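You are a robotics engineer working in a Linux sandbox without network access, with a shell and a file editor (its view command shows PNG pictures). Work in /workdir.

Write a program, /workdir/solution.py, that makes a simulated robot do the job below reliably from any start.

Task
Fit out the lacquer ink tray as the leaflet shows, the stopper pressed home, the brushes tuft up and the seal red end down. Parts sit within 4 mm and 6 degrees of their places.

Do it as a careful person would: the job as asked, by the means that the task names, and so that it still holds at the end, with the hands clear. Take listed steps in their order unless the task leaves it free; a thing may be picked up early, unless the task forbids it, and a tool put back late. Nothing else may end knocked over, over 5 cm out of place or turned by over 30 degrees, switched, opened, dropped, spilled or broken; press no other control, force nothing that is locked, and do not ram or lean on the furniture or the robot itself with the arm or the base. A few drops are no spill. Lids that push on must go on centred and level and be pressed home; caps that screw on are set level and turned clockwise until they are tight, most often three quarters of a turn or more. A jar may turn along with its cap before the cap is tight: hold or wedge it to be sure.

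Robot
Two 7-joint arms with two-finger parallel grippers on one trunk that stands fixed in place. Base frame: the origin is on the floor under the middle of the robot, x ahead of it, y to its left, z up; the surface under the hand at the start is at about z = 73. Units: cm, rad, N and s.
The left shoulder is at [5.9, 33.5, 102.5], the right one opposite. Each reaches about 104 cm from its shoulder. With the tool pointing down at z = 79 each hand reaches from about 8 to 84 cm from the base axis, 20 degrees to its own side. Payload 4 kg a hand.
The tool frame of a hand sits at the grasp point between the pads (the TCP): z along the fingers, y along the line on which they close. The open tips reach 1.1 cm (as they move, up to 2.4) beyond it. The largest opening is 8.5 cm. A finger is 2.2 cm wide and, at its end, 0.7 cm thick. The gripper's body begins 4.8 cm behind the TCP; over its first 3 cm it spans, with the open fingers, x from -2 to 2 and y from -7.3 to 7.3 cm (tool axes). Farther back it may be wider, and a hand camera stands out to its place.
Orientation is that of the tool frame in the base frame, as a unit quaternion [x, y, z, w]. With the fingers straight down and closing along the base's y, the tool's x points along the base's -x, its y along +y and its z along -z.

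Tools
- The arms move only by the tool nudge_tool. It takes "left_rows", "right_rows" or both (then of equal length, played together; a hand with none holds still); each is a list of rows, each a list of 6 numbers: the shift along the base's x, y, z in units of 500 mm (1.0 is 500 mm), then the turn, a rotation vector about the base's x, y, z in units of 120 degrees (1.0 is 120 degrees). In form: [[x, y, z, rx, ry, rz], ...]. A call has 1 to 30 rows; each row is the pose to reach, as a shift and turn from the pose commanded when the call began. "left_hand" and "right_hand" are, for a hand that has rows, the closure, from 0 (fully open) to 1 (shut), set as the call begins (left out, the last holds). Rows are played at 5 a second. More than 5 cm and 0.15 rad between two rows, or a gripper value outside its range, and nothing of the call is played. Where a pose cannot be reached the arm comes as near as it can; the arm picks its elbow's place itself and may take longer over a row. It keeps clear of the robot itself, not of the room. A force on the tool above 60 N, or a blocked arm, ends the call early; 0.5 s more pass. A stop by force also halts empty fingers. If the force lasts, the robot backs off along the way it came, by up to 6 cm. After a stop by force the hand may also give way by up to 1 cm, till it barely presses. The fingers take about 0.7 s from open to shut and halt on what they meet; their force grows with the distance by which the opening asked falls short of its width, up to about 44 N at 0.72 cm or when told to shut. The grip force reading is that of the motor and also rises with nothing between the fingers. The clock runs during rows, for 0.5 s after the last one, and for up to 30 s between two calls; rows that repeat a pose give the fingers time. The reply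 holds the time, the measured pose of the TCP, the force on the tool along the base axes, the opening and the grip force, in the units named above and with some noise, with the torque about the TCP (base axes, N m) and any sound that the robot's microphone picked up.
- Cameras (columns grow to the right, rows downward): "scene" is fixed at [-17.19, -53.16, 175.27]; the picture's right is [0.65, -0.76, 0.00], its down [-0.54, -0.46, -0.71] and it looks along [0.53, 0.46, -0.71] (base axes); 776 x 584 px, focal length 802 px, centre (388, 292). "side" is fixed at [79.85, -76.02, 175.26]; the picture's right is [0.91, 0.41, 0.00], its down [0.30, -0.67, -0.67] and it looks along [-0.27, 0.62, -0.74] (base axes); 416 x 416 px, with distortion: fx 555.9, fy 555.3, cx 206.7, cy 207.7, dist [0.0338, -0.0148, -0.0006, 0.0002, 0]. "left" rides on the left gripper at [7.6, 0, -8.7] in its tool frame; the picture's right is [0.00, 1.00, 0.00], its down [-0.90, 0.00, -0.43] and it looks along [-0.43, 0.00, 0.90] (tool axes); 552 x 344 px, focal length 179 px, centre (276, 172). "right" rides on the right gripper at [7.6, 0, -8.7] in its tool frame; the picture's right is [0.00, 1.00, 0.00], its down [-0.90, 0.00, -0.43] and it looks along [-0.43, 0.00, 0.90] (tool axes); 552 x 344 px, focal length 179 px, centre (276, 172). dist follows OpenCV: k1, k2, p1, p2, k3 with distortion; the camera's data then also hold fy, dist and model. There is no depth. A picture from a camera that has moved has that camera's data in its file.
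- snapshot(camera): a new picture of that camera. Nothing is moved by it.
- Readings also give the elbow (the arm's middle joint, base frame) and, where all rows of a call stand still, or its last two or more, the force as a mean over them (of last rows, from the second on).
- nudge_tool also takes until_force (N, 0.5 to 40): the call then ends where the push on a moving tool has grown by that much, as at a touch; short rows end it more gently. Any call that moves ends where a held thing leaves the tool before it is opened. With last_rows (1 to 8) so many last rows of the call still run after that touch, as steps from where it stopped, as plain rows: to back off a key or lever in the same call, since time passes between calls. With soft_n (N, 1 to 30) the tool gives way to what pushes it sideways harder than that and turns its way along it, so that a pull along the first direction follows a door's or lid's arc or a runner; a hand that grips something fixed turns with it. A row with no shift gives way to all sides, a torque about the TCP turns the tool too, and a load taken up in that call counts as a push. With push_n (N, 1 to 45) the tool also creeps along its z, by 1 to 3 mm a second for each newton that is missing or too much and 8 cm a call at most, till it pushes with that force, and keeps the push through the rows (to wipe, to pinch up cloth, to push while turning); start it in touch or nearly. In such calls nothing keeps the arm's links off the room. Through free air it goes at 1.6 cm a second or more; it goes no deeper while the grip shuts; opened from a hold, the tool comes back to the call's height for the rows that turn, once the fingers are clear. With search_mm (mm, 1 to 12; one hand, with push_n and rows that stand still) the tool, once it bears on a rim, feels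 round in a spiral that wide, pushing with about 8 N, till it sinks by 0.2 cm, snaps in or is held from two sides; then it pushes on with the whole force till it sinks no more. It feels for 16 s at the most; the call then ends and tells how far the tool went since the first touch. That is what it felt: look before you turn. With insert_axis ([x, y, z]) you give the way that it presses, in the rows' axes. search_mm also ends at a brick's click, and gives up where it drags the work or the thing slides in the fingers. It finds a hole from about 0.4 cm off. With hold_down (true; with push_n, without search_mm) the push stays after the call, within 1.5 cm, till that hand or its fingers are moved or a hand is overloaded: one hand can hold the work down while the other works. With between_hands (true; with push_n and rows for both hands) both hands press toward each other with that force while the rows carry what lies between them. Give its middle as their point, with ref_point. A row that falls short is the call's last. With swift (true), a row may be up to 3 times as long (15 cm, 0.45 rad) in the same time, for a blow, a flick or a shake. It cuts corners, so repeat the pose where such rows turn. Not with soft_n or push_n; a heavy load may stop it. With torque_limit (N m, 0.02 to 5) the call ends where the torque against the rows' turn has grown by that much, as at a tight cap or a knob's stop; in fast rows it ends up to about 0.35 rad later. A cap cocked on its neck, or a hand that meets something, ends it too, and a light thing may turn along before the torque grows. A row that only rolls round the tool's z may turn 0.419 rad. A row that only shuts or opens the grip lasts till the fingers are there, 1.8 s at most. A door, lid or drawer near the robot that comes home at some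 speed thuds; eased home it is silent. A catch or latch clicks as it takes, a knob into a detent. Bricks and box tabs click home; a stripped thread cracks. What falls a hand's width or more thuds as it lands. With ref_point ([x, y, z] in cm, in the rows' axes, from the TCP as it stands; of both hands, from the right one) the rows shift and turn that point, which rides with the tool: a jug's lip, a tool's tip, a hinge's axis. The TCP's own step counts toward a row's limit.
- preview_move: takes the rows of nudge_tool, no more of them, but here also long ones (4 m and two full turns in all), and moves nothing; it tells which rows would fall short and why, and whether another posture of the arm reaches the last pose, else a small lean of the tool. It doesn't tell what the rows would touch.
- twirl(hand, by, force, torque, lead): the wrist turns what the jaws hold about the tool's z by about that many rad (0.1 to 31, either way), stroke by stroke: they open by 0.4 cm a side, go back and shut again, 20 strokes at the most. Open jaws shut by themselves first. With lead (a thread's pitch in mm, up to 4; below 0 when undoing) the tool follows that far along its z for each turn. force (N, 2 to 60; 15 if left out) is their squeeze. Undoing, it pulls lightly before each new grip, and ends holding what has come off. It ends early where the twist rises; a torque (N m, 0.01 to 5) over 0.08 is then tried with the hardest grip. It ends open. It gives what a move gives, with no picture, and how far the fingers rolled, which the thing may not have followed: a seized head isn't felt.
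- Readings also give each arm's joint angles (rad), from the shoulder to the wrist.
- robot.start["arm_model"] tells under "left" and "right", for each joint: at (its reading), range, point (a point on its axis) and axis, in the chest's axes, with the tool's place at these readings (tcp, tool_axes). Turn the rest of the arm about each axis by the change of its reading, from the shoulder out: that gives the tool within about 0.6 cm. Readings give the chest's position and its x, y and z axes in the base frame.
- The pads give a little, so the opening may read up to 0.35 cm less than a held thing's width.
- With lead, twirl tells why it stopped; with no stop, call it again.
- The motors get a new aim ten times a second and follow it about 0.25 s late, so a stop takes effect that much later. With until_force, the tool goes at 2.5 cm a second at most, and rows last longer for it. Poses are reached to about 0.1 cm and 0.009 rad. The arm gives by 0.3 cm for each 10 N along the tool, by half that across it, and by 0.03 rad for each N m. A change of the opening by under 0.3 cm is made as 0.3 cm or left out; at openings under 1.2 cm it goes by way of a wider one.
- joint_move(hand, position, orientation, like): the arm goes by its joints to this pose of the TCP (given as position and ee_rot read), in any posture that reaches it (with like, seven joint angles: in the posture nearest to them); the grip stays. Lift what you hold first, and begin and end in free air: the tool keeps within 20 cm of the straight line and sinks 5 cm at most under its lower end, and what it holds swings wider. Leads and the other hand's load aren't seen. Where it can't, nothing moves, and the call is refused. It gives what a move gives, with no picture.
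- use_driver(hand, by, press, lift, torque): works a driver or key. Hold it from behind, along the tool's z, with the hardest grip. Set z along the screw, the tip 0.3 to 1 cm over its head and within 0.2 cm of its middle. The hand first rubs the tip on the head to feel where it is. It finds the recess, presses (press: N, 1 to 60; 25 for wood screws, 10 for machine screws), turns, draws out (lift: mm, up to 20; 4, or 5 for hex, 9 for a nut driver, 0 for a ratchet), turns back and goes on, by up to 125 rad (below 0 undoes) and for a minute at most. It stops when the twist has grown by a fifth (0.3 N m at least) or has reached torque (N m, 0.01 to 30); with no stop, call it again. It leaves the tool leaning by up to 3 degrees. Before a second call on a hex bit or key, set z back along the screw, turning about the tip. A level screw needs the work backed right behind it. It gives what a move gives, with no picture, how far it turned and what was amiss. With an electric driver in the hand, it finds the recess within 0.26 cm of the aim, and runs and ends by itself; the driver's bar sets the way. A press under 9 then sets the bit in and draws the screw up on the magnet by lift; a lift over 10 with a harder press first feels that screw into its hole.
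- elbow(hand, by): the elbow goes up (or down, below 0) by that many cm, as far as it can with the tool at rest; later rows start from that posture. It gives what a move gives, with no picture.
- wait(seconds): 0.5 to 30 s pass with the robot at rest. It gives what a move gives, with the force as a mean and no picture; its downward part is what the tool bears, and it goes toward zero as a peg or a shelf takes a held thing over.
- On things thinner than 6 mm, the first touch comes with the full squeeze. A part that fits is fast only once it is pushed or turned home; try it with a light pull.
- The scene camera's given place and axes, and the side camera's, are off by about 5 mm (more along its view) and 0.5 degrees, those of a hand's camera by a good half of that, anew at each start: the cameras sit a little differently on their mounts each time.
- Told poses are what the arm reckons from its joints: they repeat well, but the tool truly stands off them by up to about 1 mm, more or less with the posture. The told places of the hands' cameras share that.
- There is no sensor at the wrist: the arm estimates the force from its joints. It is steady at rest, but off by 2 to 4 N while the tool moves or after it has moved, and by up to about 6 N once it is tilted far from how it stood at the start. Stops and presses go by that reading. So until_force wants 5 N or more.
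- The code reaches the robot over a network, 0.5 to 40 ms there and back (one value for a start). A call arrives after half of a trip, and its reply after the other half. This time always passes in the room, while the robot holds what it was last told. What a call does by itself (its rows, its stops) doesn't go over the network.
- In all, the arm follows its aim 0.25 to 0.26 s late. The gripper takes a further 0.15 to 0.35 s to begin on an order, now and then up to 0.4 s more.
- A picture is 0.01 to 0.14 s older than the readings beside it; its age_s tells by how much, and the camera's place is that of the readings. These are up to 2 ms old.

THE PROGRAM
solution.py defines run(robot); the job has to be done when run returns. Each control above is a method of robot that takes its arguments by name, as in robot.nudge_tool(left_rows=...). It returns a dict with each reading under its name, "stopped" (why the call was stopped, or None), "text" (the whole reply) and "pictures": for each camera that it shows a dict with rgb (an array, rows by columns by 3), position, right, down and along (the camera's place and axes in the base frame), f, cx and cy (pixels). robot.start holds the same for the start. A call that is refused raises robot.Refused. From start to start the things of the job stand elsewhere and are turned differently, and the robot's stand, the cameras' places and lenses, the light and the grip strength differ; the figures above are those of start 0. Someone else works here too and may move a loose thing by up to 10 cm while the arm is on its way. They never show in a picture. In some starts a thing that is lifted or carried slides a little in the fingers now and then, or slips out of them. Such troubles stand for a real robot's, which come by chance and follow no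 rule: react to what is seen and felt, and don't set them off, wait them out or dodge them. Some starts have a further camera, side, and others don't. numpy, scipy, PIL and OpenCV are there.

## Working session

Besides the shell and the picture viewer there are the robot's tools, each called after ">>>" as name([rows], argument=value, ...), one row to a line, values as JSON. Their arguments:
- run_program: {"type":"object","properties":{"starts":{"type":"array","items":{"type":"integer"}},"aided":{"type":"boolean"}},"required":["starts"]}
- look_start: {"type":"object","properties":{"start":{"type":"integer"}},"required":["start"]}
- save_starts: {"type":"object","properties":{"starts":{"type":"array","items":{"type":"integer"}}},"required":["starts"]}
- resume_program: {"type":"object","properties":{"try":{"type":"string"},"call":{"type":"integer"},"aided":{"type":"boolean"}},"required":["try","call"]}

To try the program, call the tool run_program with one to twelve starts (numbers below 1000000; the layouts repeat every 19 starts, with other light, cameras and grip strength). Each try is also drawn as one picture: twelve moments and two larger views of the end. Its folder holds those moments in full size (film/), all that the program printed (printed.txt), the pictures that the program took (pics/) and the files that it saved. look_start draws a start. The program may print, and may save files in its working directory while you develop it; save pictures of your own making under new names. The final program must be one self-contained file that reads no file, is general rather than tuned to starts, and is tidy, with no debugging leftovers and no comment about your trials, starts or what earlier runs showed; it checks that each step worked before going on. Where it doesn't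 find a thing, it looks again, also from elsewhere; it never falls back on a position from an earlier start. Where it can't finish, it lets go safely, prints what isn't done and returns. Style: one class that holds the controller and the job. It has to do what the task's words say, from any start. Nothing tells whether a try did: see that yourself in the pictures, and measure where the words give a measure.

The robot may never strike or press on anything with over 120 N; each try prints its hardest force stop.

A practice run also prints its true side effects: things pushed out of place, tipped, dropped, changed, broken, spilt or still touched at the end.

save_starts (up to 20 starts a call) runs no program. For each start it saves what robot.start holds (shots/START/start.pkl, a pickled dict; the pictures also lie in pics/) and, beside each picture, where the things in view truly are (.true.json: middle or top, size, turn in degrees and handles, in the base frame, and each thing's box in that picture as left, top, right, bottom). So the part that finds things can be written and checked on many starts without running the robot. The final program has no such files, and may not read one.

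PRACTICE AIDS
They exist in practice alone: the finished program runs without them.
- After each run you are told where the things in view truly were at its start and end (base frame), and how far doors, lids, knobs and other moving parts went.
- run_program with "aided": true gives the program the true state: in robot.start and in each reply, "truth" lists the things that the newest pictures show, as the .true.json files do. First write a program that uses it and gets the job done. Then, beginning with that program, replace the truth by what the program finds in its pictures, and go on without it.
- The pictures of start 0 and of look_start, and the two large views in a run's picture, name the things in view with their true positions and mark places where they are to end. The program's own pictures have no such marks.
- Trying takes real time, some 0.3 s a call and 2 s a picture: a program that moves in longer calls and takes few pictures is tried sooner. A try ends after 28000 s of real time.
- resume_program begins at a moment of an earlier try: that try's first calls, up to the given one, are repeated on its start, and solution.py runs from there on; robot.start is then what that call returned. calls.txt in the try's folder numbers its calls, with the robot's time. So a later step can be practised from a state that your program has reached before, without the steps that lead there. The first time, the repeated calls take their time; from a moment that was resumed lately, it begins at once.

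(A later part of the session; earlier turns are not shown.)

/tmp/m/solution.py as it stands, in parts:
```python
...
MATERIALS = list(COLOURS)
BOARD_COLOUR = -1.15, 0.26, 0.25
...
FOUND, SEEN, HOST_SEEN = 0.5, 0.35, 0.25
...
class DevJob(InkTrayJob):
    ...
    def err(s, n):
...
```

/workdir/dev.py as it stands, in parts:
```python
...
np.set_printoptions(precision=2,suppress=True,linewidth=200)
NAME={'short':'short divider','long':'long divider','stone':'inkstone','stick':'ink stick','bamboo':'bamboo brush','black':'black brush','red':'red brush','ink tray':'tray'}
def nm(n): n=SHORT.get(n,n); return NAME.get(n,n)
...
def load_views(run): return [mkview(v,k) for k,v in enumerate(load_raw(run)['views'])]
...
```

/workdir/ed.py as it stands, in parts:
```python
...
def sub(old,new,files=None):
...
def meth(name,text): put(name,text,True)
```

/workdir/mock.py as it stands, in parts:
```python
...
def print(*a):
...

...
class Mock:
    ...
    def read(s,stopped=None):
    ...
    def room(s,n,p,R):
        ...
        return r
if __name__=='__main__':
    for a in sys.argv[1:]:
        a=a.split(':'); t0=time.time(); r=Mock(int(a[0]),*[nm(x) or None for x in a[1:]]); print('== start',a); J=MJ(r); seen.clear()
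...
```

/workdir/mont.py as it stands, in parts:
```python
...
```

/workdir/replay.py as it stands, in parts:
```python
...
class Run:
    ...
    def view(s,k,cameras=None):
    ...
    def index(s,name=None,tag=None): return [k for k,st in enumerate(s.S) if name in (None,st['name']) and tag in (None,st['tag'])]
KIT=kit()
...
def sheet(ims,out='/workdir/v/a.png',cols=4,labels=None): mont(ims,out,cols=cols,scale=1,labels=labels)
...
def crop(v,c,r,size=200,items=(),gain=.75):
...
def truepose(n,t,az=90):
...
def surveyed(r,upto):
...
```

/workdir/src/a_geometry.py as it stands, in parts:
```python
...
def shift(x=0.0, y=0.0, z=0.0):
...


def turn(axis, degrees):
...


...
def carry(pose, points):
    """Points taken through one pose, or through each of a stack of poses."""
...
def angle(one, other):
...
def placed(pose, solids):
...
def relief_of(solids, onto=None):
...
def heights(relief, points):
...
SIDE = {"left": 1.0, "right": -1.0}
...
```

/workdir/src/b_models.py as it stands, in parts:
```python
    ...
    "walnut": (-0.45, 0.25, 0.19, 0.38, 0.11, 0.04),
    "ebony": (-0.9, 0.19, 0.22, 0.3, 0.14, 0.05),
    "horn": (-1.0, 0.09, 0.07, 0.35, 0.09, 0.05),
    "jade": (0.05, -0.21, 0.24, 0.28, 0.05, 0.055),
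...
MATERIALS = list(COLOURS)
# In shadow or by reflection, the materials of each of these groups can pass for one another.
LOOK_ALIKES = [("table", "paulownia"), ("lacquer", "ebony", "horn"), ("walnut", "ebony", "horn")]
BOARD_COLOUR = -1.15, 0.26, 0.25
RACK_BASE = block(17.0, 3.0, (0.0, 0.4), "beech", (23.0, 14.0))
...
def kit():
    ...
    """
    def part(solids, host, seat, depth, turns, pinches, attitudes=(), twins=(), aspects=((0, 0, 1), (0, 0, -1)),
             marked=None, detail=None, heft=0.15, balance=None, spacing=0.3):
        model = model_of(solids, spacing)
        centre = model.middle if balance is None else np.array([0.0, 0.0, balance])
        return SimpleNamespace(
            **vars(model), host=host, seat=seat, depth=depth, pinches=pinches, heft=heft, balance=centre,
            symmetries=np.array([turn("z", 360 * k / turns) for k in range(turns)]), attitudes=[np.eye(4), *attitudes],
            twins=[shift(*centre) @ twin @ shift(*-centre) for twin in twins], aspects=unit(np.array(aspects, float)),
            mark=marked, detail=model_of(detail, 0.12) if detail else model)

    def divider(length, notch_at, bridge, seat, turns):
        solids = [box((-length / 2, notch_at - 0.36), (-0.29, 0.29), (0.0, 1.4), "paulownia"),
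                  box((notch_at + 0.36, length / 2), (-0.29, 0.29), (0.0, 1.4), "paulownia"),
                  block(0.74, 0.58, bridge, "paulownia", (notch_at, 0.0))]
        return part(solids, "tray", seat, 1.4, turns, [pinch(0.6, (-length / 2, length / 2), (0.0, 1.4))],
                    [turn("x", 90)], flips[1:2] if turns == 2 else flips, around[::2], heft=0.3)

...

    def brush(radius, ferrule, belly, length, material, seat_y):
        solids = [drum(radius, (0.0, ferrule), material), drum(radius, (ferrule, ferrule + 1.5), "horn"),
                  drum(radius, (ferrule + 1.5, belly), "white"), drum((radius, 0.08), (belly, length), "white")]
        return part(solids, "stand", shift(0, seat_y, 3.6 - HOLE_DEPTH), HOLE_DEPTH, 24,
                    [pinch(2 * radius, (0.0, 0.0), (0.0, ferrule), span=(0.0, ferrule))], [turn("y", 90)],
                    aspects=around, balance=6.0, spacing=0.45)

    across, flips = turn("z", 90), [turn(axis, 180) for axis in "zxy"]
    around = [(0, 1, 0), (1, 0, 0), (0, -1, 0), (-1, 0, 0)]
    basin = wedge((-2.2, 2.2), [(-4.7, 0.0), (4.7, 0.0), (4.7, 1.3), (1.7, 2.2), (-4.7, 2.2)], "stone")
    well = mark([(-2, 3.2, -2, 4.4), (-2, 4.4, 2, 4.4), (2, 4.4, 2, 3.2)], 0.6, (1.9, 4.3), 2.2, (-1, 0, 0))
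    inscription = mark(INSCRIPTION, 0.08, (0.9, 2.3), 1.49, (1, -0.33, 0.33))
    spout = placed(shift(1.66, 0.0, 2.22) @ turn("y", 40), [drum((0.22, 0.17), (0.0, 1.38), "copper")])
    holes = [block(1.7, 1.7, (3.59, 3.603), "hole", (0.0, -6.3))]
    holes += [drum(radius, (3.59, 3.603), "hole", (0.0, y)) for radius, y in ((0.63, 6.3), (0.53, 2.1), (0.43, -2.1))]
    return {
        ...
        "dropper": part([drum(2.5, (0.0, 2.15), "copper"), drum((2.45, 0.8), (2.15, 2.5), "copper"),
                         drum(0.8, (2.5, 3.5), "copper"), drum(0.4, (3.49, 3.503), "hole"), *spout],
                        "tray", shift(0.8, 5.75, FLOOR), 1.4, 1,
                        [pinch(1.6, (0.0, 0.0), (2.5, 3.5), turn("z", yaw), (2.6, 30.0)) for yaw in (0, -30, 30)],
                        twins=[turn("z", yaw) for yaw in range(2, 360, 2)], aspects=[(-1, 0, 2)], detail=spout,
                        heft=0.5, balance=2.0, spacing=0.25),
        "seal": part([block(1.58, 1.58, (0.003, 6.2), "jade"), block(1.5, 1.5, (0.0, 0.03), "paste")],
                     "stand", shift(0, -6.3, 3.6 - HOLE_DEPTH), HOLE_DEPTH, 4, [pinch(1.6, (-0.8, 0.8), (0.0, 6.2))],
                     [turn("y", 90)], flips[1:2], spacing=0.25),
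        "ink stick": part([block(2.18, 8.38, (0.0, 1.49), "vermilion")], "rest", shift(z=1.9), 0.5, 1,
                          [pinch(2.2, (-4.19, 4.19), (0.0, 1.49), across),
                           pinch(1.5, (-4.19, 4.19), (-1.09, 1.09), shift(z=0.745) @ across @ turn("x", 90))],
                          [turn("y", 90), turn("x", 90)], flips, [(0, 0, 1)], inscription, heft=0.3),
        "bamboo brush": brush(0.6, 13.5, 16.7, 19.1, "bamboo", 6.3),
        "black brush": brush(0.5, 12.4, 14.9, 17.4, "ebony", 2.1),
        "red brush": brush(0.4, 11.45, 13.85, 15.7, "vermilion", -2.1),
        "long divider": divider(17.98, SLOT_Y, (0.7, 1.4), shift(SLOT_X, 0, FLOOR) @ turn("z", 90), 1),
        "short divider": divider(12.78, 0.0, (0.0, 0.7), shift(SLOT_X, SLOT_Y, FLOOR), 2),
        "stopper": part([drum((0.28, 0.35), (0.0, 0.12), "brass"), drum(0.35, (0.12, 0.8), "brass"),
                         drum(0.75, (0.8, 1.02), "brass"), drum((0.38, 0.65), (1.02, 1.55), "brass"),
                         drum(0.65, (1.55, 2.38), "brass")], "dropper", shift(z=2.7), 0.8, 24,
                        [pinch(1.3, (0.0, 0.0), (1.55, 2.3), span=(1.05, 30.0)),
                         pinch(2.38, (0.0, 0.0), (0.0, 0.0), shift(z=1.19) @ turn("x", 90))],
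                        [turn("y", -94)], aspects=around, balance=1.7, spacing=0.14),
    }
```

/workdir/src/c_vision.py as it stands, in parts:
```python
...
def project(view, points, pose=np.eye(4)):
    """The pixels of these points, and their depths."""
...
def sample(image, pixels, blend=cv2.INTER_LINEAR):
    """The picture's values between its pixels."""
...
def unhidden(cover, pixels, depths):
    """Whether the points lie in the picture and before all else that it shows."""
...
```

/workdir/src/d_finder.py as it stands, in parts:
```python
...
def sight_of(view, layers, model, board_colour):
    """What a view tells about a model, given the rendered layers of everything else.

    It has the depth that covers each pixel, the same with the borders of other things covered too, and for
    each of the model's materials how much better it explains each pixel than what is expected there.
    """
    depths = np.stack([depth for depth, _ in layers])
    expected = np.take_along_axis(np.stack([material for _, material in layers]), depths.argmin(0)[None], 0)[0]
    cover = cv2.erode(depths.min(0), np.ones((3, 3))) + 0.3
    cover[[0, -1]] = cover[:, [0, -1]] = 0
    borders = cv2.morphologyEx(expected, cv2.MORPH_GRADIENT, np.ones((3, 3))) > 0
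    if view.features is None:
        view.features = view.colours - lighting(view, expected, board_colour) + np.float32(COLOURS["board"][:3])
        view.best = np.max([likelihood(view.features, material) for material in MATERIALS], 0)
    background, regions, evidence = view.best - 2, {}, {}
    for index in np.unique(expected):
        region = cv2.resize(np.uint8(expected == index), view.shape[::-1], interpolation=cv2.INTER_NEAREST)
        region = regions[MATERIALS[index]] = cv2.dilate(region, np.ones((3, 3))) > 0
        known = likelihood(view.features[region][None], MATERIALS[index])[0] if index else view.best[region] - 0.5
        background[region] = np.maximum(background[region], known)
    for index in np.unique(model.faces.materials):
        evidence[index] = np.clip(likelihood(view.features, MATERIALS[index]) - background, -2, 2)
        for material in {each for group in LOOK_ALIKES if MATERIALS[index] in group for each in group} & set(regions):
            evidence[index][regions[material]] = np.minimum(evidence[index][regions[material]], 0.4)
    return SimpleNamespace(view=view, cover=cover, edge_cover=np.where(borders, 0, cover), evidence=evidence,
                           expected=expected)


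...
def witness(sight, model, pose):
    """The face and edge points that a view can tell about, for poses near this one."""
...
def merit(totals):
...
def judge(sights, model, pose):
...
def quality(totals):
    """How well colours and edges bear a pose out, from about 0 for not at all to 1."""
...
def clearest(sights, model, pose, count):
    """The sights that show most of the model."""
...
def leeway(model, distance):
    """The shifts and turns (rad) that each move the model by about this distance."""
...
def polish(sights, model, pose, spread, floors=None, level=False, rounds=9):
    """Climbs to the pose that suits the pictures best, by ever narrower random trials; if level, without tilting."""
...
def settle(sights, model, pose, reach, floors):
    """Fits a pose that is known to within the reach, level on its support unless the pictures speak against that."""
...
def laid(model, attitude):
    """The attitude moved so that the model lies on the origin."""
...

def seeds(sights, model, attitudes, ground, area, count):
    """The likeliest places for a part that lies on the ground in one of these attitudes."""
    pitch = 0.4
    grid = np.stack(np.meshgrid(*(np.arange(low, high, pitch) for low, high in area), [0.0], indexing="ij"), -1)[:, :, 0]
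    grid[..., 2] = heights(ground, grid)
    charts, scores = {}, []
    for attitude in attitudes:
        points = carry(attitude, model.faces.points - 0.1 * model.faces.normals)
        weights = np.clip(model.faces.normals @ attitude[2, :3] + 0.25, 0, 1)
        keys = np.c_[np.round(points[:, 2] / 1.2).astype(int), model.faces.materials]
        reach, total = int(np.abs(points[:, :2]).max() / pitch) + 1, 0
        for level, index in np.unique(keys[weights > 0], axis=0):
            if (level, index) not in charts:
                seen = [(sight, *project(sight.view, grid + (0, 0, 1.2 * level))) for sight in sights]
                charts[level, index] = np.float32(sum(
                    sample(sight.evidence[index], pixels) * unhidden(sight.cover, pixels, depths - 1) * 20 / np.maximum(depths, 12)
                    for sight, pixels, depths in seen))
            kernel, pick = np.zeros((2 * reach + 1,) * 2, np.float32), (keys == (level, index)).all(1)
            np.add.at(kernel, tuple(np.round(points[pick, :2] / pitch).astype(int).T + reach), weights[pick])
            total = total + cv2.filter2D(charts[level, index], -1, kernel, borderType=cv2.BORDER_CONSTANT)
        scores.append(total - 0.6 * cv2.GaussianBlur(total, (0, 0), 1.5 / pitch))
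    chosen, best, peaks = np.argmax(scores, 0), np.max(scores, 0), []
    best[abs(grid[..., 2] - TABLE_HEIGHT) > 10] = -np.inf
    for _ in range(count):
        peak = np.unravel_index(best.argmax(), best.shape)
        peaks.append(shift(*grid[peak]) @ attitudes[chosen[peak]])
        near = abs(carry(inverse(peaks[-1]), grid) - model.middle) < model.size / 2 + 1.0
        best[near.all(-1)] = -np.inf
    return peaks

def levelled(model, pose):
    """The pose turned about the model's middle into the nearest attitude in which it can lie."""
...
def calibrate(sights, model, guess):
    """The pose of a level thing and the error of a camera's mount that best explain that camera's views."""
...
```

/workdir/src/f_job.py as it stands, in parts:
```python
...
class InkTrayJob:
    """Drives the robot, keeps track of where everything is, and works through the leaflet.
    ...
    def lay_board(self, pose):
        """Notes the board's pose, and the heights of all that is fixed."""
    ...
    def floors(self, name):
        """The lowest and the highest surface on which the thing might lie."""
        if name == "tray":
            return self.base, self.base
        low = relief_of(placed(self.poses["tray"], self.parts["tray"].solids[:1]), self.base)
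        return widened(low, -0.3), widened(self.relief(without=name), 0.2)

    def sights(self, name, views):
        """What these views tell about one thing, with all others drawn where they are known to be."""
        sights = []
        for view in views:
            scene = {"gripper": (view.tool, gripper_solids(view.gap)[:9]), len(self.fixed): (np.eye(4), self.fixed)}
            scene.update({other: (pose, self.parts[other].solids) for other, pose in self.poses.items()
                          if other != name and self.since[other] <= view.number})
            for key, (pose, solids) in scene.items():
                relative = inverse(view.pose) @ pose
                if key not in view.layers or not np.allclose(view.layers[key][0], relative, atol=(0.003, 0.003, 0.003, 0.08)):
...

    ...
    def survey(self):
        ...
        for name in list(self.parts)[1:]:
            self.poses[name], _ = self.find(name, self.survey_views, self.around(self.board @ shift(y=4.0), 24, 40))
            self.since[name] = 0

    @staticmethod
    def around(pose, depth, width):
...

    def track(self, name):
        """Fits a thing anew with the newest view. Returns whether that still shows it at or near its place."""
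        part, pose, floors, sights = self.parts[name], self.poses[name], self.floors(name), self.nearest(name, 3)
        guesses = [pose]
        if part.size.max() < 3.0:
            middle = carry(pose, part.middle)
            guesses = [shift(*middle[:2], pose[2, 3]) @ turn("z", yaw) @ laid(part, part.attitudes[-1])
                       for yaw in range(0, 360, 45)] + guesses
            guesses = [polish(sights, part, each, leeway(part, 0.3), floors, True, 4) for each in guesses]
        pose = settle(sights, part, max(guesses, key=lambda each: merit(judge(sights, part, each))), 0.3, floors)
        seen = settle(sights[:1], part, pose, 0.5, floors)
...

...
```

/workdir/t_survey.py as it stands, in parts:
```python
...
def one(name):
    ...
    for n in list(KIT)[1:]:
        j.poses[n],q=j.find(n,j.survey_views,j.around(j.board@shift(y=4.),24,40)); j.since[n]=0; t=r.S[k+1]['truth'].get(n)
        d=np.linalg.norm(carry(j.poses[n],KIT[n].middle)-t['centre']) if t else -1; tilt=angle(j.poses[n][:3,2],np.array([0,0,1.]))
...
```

View /workdir/v/a.png

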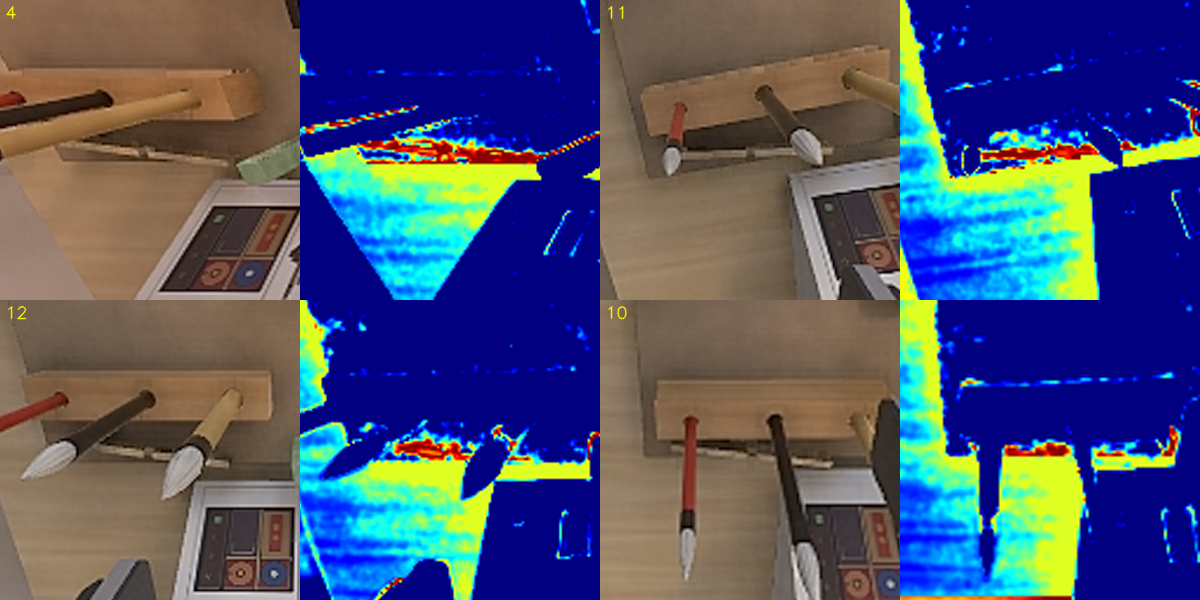

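```bash
cd /workdir && cat > /tmp/e.py <<'E'
from ed import *
sub('''                seen = [(sight, *project(sight.view, grid + (0, 0, 1.2 * level))) for sight in sights]
                charts[level, index] = np.float32(sum(
                    sample(sight.evidence[index], pixels) * unhidden(sight.cover, pixels, depths - 1) * 20 / np.maximum(depths, 12)
                    for sight, pixels, depths in seen))
''','''                charts[level, index] = chart(sights, index, grid + (0, 0, 1.2 * level))
''')
sub('''def seeds(''','''def chart(sights, material, points):
    """How strongly the views speak for the material at each of these points."""
    total, weight = 0.0, 1.0
    for sight in sights:
        pixels, depths = project(sight.view, points)
        share = unhidden(sight.cover, pixels, depths - 1) * 20 / np.maximum(depths, 12)
        total, weight = total + share * sample(sight.evidence[material], pixels), weight + share
    return np.float32(total / weight)


def seeds(''')
meth('find','''
    def find(self, name, views, area, count=10):
        """Searches an area in these views for a thing. Returns its likeliest pose and how well that fits."""
        part, sights, floors = self.parts[name], self.sights(name, views), self.floors(name)
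        trials = []
        for attitude in part.attitudes:
            spin = len(part.symmetries) > 4 and attitude[2, 2] > 0.9
            yaws = [0] if spin else np.arange(0, 360, 6 if part.size.max() > 12 else 12)
            yaws = np.arange(-132, -45, 6) if name == "tray" else yaws
            trials += seeds(sights, part, [turn("z", yaw) @ laid(part, attitude) for yaw in yaws], floors[0], area,
                            count // 2 if trials else count)

        def promise(pose):
            totals = judge(clearest(sights, part, pose, 4), part, pose)
            tilted = not np.allclose(levelled(part, pose), pose, atol=0.01)
            return merit(totals) / (totals[1] + totals[3] + 20) ** 0.75 * (0.8 if tilted else 1.0)

        trials = [polish(clearest(sights, part, pose, 2), part, pose, leeway(part, 0.7), floors, True, 3) for pose in trials]
        best = max((settle(clearest(sights, part, pose, 4), part, pose, 0.4, floors)
                    for pose in sorted(trials, key=promise)[-4:]), key=promise)
        return best, quality(judge(clearest(sights, part, best, 4), part, best))
''')
sub('''    def track(self, name):''','''    def track(self, name, *rivals):''')
sub('''        guesses = [pose]
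        if part.size.max() < 3.0:
            middle = carry(pose, part.middle)
            guesses = [shift(*middle[:2], pose[2, 3]) @ turn("z", yaw) @ laid(part, part.attitudes[-1])
                       for yaw in range(0, 360, 45)] + guesses
            guesses = [polish(sights, part, each, leeway(part, 0.3), floors, True, 4) for each in guesses]
''','''        guesses = [pose, *rivals]
        if part.size.max() < 3.0:
            spot = shift(*carry(pose, part.middle)[:2], pose[2, 3])
            guesses += [spot @ turn("z", yaw) @ laid(part, part.attitudes[-1]) for yaw in range(0, 360, 45)]
        guesses = [polish(sights, part, each, leeway(part, 0.3), floors, True, 4) for each in guesses]
''')
sub('''            self.poses[name], _ = self.find(name, self.survey_views, self.around(self.board @ shift(y=4.0), 24, 40))
            self.since[name] = 0
''','''            self.poses[name], fit = self.find(name, self.survey_views, self.around(self.board @ shift(2.5, 4.0), 22, 38))
            self.since[name] = 0
            if fit < HOST_SEEN:
                self.missing.add(name)
''')
sub('''if other != name and self.since[other] <= view.number})''','''if other != name and other not in self.missing and self.since[other] <= view.number})''')
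E
./py /tmp/e.py; sed -i 's/shift(y=4.),24,40/shift(2.5,4.),22,38/' t_survey.py; time ./py t_survey.py '011*'
```

```text
19 stand 0.77 inkst 0.81 rest 0.48 pot 0.79 lid 0.67 dropp 0.66 seal 0.70 ink s 0.72 bambo 0.66 black 0.61 red b 0.68 long  0.66 short 0.61 stopp 0.34 31s
20 stand 0.70 inkst 0.73 rest 0.69 pot 0.78 lid 0.76 dropp 0.70 seal 0.65 ink s 0.64 bambo 0.62 black 0.52 red b 0.57 long  0.69 short 0.64 stopp 0.38 31s
21 stand 0.67 inkst 0.75 rest 0.76 pot 0.80 lid 0.78 dropp 0.66 seal 0.62 ink s 0.65 !!0.4 t0 bambo 0.61 black 0.55 red b 0.60 long  0.74 short 0.67 stopp 0.41 !!0.9 t0 32s
23 stand 0.71 inkst 0.75 rest 0.52 pot 0.79 lid 0.82 dropp 0.63 seal 0.78 ink s 0.61 !!0.2 t89 bambo 0.58 black 0.42 !!18.9 t90 red b 0.66 long  0.52 !!0.5 t90 short 0.67 stopp 0.47 34s
26 stand 0.72 inkst 0.76 rest 0.69 pot 0.78 lid 0.80 dropp 0.65 seal 0.69 ink s 0.48 bambo 0.64 black 0.58 red b 0.56 long  0.68 short 0.70 stopp 0.41 33s
31 stand 0.79 inkst 0.75 rest 0.76 pot 0.78 lid 0.83 dropp 0.65 seal 0.64 ink s 0.71 bambo 0.71 black 0.58 red b 0.68 long  0.68 short 0.61 stopp 0.38 !!0.9 t94 33s
real	1m39.731s
user	3m15.218s
sys	0m0.283s
```

```bash
cd /workdir && cat > /tmp/a.py <<'E'
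from replay import *
ims=[];lab=[]
for run,n in (('23','black brush'),):
    r=Run('011_start'+run); j,T=surveyed(r,n); part=KIT[n]; sights=j.sights(n,j.survey_views); tp=truepose(n,T[n])
    pose,q=j.find(n,j.survey_views,j.around(j.board@shift(2.5,4.),22,38))
    for p in (tp,pose):
      for s in clearest(sights,part,p,3):
        t=judge([s],part,p); w=witness(s,part,p); px,d=project(s.view,w.points,p); ok=unhidden(s.cover,px,d); f=sample(s.view.features,px)
        print(t.round(0),[(MATERIALS[i],np.median(f[ok&(w.materials==i)],0)) for i in np.unique(w.materials[ok])])
        ims.append(crop(s.view,carry(p,part.middle),12,250,[(part,p)][:p is pose])); lab+=[str(s.view.number)]
sheet(ims,cols=6,labels=lab)
E
./py /tmp/a.py
```

```text
[-1.  6. 10. 15.] [('white', array([ 0.98, -0.04,  0.05], dtype=float32)), ('ebony', array([-0.26,  0.24,  0.32], dtype=float32)), ('horn', array([-0.32,  0.15,  0.19], dtype=float32))]
[-4.  5. 10. 15.] [('white', array([0.45, 0.04, 0.13], dtype=float32)), ('ebony', array([-0.3 ,  0.27,  0.41], dtype=float32)), ('horn', array([-0.26,  0.15,  0.21], dtype=float32))]
[-4.  5.  8. 14.] [('white', array([ 0.94, -0.06,  0.06], dtype=float32)), ('ebony', array([-0.23,  0.18,  0.26], dtype=float32)), ('horn', array([0.22, 0.03, 0.09], dtype=float32))]
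[10.  8.  4. 10.] [('white', array([-0.22,  0.17,  0.25], dtype=float32)), ('ebony', array([-0.76,  0.18,  0.24], dtype=float32)), ('horn', array([-0.76,  0.16,  0.25], dtype=float32))]
[ 8.  9.  5. 11.] [('white', array([-0.09,  0.15,  0.24], dtype=float32)), ('ebony', array([-0.82,  0.17,  0.24], dtype=float32)), ('horn', array([-0.82,  0.17,  0.25], dtype=float32))]
[6. 4. 2. 7.] [('ebony', array([-0.66,  0.2 ,  0.26], dtype=float32))]
```

View /workdir/v/a.png

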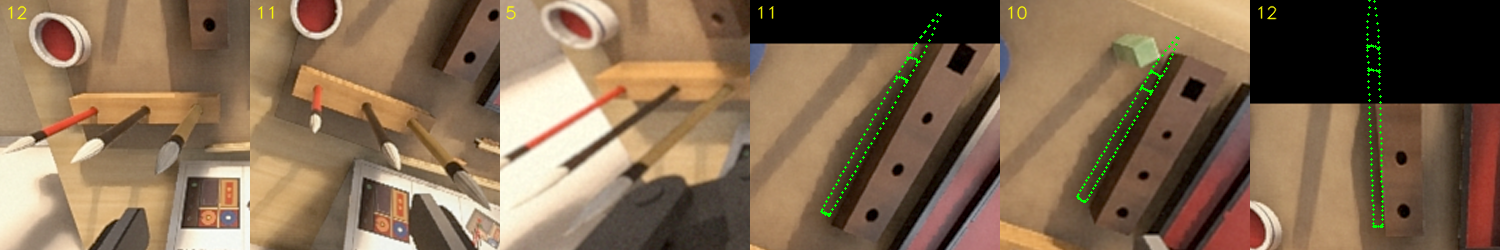

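```bash
cd /workdir && cat > /tmp/e.py <<'E'
from ed import *
sub('"ebony": (-0.9, 0.19, 0.22, 0.3, 0.14, 0.05)','"ebony": (-0.75, 0.19, 0.23, 0.42, 0.14, 0.05)')
sub('"horn": (-1.0, 0.09, 0.07, 0.35, 0.09, 0.05)','"horn": (-0.85, 0.1, 0.1, 0.45, 0.1, 0.05)')
sub('''# In shadow or by reflection, the materials of each of these groups can pass for one another.
LOOK_ALIKES = [("table", "paulownia"), ("lacquer", "ebony", "horn"), ("walnut", "ebony", "horn")]
''','''# Backgrounds that can pass for a material when they are in shadow or mirror the room.
LOOK_ALIKES = {"paulownia": ["table"], "ebony": ["board", "lacquer", "walnut"], "horn": ["board", "lacquer", "walnut"]}
''')
sub('''{each for group in LOOK_ALIKES if MATERIALS[index] in group for each in group} & set(regions)''','''set(regions).intersection(LOOK_ALIKES.get(MATERIALS[index], ()))''')
sub('''            tilted = not np.allclose(levelled(part, pose), pose, atol=0.01)
            return merit(totals) / (totals[1] + totals[3] + 20) ** 0.75 * (0.8 if tilted else 1.0)
''','''            usual = abs(abs(pose[2, 2]) - abs(part.attitudes[0][2, 2])) < 0.1
            level = np.allclose(levelled(part, pose), pose, atol=0.01)
            return merit(totals) / (totals[1] + totals[3] + 20) ** 0.75 * (0.7 + 0.15 * usual + 0.15 * level)
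''')
sub('def part(solids, host, seat, depth, turns, pinches, attitudes=(), twins=()','def part(solids, host, seat, depth, turns, pinches, attitudes=(), twins=()')
sub('attitudes=[np.eye(4), *attitudes],','attitudes=attitudes or [erect],')
sub('''[turn("x", 90)], flips[1:2] if turns''','''[erect, turn("x", 90)], flips[1:2] if turns''')
sub('''span=(0.0, ferrule))], [turn("y", 90)],''','''span=(0.0, ferrule))], [erect, turn("y", 90)],''')
sub('''[turn("y", 90)], flips[1:2], spacing=0.25)''','''[erect, turn("y", 90)], flips[1:2], spacing=0.25)''')
sub('''[turn("y", 90), turn("x", 90)], flips''','''[erect, turn("y", 90), turn("x", 90)], flips''')
sub('''[turn("y", -94)], aspects''','''[turn("y", -94), erect], aspects''')
sub('''    across, flips = turn("z", 90),''','''    erect, across, flips = np.eye(4), turn("z", 90),''')
sub('''@ laid(part, part.attitudes[-1]) for yaw in range(0, 360, 45)]''','''@ laid(part, part.attitudes[0]) for yaw in range(0, 360, 45)]''')
E
./py /tmp/e.py; time ./py t_survey.py '011*'; cat > t_find.py <<'E'
from replay import *
from multiprocessing import Pool
def one(run):
    V=[w for w in load_views(run) if w.tag in('survey','cal')]; J=InkTrayJob.__new__(InkTrayJob); T={}
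    J.parts=KIT; J.poses={}; J.since={}; J.missing=set(); J.done=[]; J.held=None; J.board_colours={h:np.array(BOARD_COLOUR) for h in SIDE}
    for w in V: T.update(w.truth)
    pose=shift(*T['tray']['centre'][:2],73.9)@turn('z',-90); J.poses['tray']=pose; J.since['tray']=0; J.lay_board(pose); out=[]
    for h in SIDE:
        W=[w for w in V if w.hand==h]; s=J.sights('tray',W)
        J.board_colours[h]=np.median(np.vstack([w.colours[::2,::2][x.expected==1] for w,x in zip(W[:4],s)]),0)
        for w in W: w.features=None
        p,m=calibrate(J.sights('tray',[W[i] for i in (3,4,5,6,7)]),J.parts['tray'],pose)
        for w in W: w.pose=w.pose@m
    U=[w for w in V if w.tag=='survey']+[w for w in V if w.tag=='cal'][::5]
    for n in list(KIT)[1:]:
        J.poses[n],q=J.find(n,U,J.around(J.board@shift(2.5,4.),22,38)); J.since[n]=0; t=T.get(n)
        d=np.linalg.norm(carry(J.poses[n],KIT[n].middle)-t['centre']) if t else -1; tilt=angle(J.poses[n][:3,2],np.array([0,0,1.]))
        if not 0<=d<.35 or abs(90-abs(90-tilt)-(90-abs(90-t['tilt'])))>8 or q<.45: out.append('%s %.2f d%.1f t%d/%d'%(n[:5],q,d,tilt,t['tilt']))
    return run[-2:]+' '+'; '.join(out)
with Pool(2) as p:
    for x in p.imap(one,['005_start%d'%k for k in range(10)]): print(x,flush=True)
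E
./py t_find.py
```

```text
19 stand 0.79 inkst 0.81 rest 0.48 pot 0.79 lid 0.67 dropp 0.66 seal 0.70 ink s 0.72 bambo 0.66 black 0.59 red b 0.69 long  0.66 short 0.61 stopp 0.34 33s
20 stand 0.70 inkst 0.73 rest 0.69 pot 0.78 lid 0.76 dropp 0.70 seal 0.65 ink s 0.64 bambo 0.63 black 0.50 red b 0.57 long  0.69 short 0.64 stopp 0.37 33s
21 stand 0.68 inkst 0.75 rest 0.76 pot 0.80 lid 0.78 dropp 0.66 seal 0.62 ink s 0.65 !!0.4 t0 bambo 0.60 black 0.55 red b 0.62 long  0.74 short 0.67 stopp 0.41 !!0.9 t0 34s
23 stand 0.72 inkst 0.75 rest 0.52 pot 0.79 lid 0.82 dropp 0.63 seal 0.78 ink s 0.71 bambo 0.59 black 0.47 red b 0.66 long  0.51 short 0.67 stopp 0.47 34s
26 stand 0.74 inkst 0.76 rest 0.69 pot 0.78 lid 0.80 dropp 0.65 seal 0.69 ink s 0.48 bambo 0.64 black 0.53 red b 0.57 long  0.68 short 0.70 stopp 0.41 35s
31 stand 0.80 inkst 0.75 rest 0.76 pot 0.78 lid 0.83 dropp 0.66 seal 0.64 ink s 0.71 bambo 0.71 black 0.56 red b 0.67 long  0.68 short 0.61 stopp 0.38 !!0.9 t94 35s
t0 stopp 0.40 d0.4 t93/94
t1 
t2 ink s 0.56 d0.4 t0/11; stopp 0.32 d0.4 t93/94
t3 stopp 0.34 d0.3 t94/94
t4 ink s 0.61 d0.3 t0/19; long  0.47 d18.7 t0/0
t5 short 0.28 d24.6 t0/7; stopp 0.39 d0.2 t93/94
t6 stopp 0.36 d0.6 t93/94
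t7 long  0.86 d23.7 t6/0; short 0.60 d23.4 t0/0; stopp 0.36 d0.1 t93/94
t8 ink s 0.68 d0.4 t0/7; stopp 0.37 d0.5 t93/94
t9 
real	1m43.508s
user	3m24.369s
sys	0m0.279s
```

```bash
cd /workdir && python - <<'E'
s=open('t_find.py').read()
s=s.replace('def one(run):','def prep(run):').replace("[::5]\n","[::5]\n    return J,U,T\ndef one(run):\n    J,U,T=prep(run); out=[]\n").replace("with Pool(2) as p:","if __name__=='__main__':\n  with Pool(2) as p:")
open('t_find.py','w').write(s)
E
cat > /tmp/a.py <<'E'
from t_find import *
import dev
ims=[];lab=[]
for run,n in (('4','long divider'),('5','short divider'),('7','long divider')):
    j,U,T=prep('005_start'+run); part=KIT[n]; S=[]; f=dev.seeds
    for m in list(KIT)[1:list(KIT).index(n)]: j.poses[m]=truepose(m,T[m]); j.since[m]=0
    def rec(*a): x=f(*a); S.extend(x); return x
    dev.seeds=rec; pose,q=j.find(n,U,j.around(j.board@shift(2.5,4.),22,38)); dev.seeds=f
    sights=j.sights(n,U); tp=truepose(n,T[n]); tp=settle(clearest(sights,part,tp,4),part,tp,.3,j.floors(n))
    print(run,n,'seed dists',np.round([np.linalg.norm(carry(s,part.middle)-T[n]['centre']) for s in S],1))
    for p in (pose,tp):
        c=clearest(sights,part,p,4); t=judge(c,part,p); print('    ',t.round(0),'merit %.0f q %.2f'%(merit(t),quality(t)),err(p,n,T[n]))
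        for x in c[:2]: ims.append(crop(x.view,carry(p,part.middle),12,300,[(part,p)][:x is c[0]])); lab.append(run+n)
sheet(ims,cols=4,labels=lab)
E
./py /tmp/a.py
```

```text
4 long divider seed dists [11.  33.3  3.2  7.9 31.7 21.  33.3  0.1 17.7 39.  19.   1.5  9.3  7.5 11. ]
     [21. 32. 29. 50.] merit 50 q 0.47 [ 2.54 18.55 -0.9 ] y175.8 t0.0/0
     [14. 34. 29. 44.] merit 43 q 0.45 [-0.02  0.05 -0.01] y-0.1 t0.0/0
5 short divider seed dists [47.7 42.7 53.4  8.2 24.1 38.5 15.7 59.4 37.3 35.5 10.2 18.5 35.7 26.1 43.3]
     [ 1. 21. 16. 36.] merit 14 q 0.28 [ -0.58 -24.62  -0.71] y-88.7 t0.0/7
     [ 5. 20. 41. 68.] merit 46 q 0.49 [-0.02 -0.2   0.22] y-3.0 t0.0/7
7 long divider seed dists [23.9  0.5 36.9 10.4 10.2 32.3 11.5 11.7 24.2 37.7  0.9 23.7 10.6 10.  37.5]
     [28. 21. 85. 92.] merit 128 q 0.87 [ -9.87 -21.5    0.04] y85.7 t6.5/0
     [36. 33. 38. 56.] merit 76 q 0.62 [-0.01 -0.   -0.01] y0.0 t0.0/0
```

View /workdir/v/a.png

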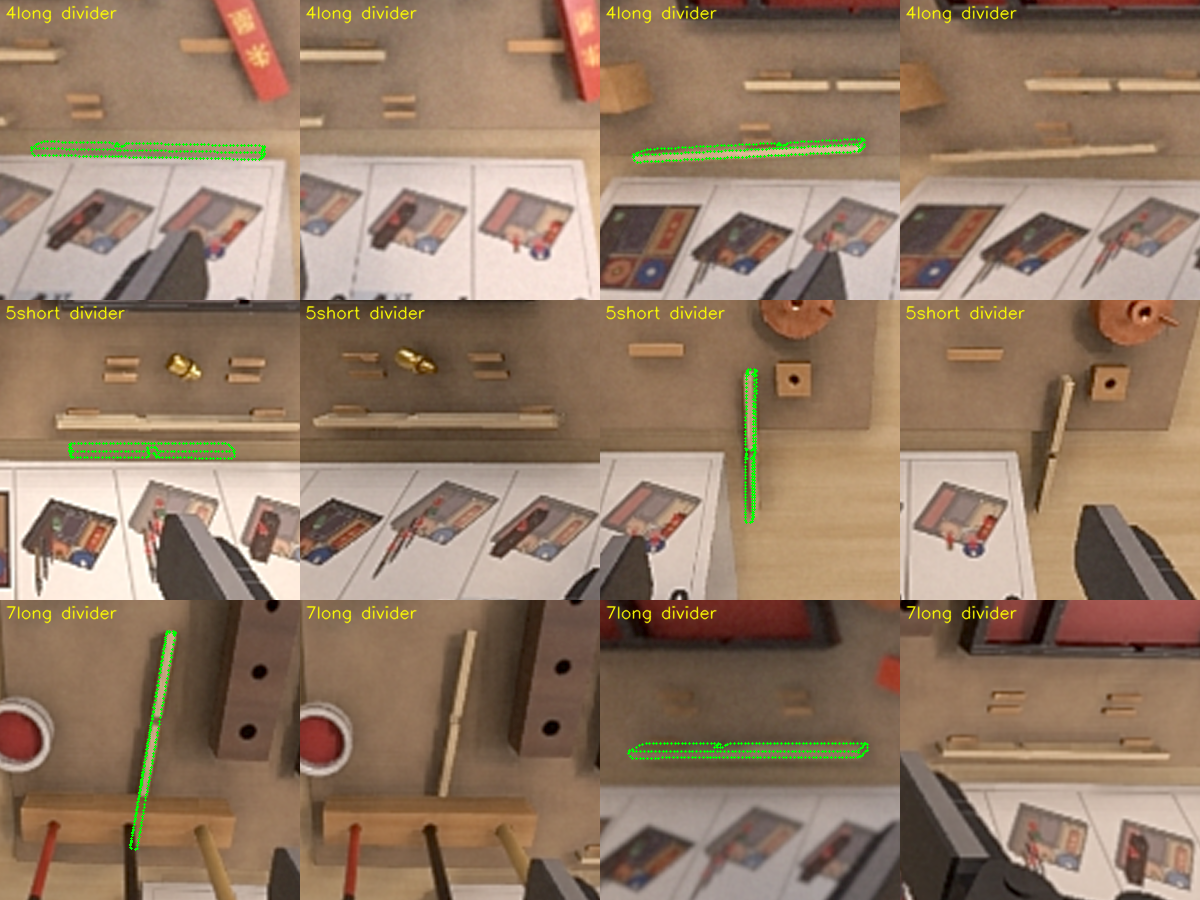

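```bash
cd /workdir && cat > /tmp/e.py <<'E'
from ed import *
sub('''        scores.append(total - 0.6 * cv2.GaussianBlur(total, (0, 0), 1.5 / pitch))
''','''        scores.append(total - 0.7 * cv2.morphologyEx(total, cv2.MORPH_OPEN, np.ones((width, width))))
''')
sub('''    charts, scores = {}, []
''','''    charts, scores, width = {}, [], int(2 * model.size.min() / pitch) | 5
''')
sub('''    borders = cv2.morphologyEx(expected, cv2.MORPH_GRADIENT, np.ones((3, 3))) > 0
''','''    borders = cv2.morphologyEx(expected, cv2.MORPH_GRADIENT, np.ones((3, 3))) > 0
    paper, table = (np.uint8(expected == MATERIALS.index(material)) for material in ("paper", "table"))
    borders |= cv2.dilate(paper, np.ones((7, 7))) & cv2.dilate(table, np.ones((7, 7))) > 0
''')
sub('''        low = relief_of(placed(self.poses["tray"], self.parts["tray"].solids[:1]), self.base)
''','''        fixtures = [] if "brush" in name else self.fixed
        low = relief_of(fixtures + placed(self.poses["tray"], self.parts["tray"].solids[:1]), self.base)
''')
sub("| 5\n","+ 4 | 1\n")
E
./py /tmp/e.py; ./py t_find.py;  ./py t_survey.py '011*' | grep -o -E "^[0-9]+|[a-z]+ +[0-9.]+ !![0-9.]+ t[0-9]+" | tr '\n' ' '
```

```text
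t0 stopp 0.40 d0.4 t93/94
t1 
t2 ink s 0.56 d0.4 t0/11; stopp 0.32 d0.4 t93/94
t3 stopp 0.34 d0.3 t94/94
t4 ink s 0.61 d0.3 t0/19; long  0.43 d11.6 t0/0; short 0.47 d7.9 t90/0
t5 short 0.17 d18.2 t0/7; stopp 0.39 d0.2 t93/94
t6 ink s 0.62 d0.4 t0/4; stopp 0.36 d0.6 t93/94
t7 ink s 0.57 d0.4 t0/13; stopp 0.36 d0.1 t93/94
t8 ink s 0.68 d0.4 t0/7; stopp 0.37 d0.5 t93/94
t9 
19 20 21 s 0.65 !!0.4 t0 stopp 0.41 !!0.9 t0 23 short 0.63 !!0.5 t0 26 s 0.46 !!0.3 t0 31 short 0.57 !!0.7 t0 stopp 0.38 !!0.9 t94 
```

```bash
cd /workdir && sed -i "s/,('7','long divider')):/):/" /tmp/a.py && cat >> /tmp/a.py <<'E'
E
python - <<'E'
s=open('/tmp/a.py').read()
s=s.replace("sheet(ims","""    g=np.stack(np.meshgrid(*(np.arange(a,b,.4) for a,b in j.around(j.board@shift(2.5,4.),22,38)),[0.],indexing='ij'),-1)[:,:,0]; g[...,2]=heights(j.floors(n)[0],g)+1.2
    e=chart(sights,part.faces.materials[0],g); im=cv2.resize(cv2.applyColorMap(np.uint8((e+2)*63),cv2.COLORMAP_JET),None,fx=4,fy=4,interpolation=0)
    for x in S+[tp]:
        a,b=((carry(x,np.array([[-6,0,0],[6,0,0.]]))-g[0,0])[:,1::-1]*10).astype(int); cv2.line(im,tuple(a),tuple(b),(255,255,255) if x is not tp else (255,0,255),1)
    big=globals().setdefault('big',[]); big.append(im)
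sheet(big,cols=2)#""")
open('/tmp/a.py','w').write(s)
E
./py /tmp/a.py
```

```text
4 long divider seed dists [11.  31.8 17.5 34.4 32.5 21.6 18.9  4.5  7.5 11.7  7.8 19.   9.1 17.5  2.1]
     [18. 39. 42. 78.] merit 58 q 0.43 [-5.32 10.33 -0.01] y-3.0 t0.0/0
     [14. 34. 24. 39.] merit 38 q 0.42 [-0.02  0.05 -0.01] y-0.1 t0.0/0
5 short divider seed dists [45.   7.4 50.3 40.4 35.7 46.4 41.7 16.5 36.8 59.7  7.4 35.7 18.5 26.1 43.3]
     [ 9. 25.  0.  0.] merit 9 q 0.17 [ -0.96 -18.19   0.2 ] y88.2 t0.0/7
     [ 2. 20. 41. 65.] merit 44 q 0.49 [ 0.01 -0.    0.2 ] y0.1 t0.0/7
```

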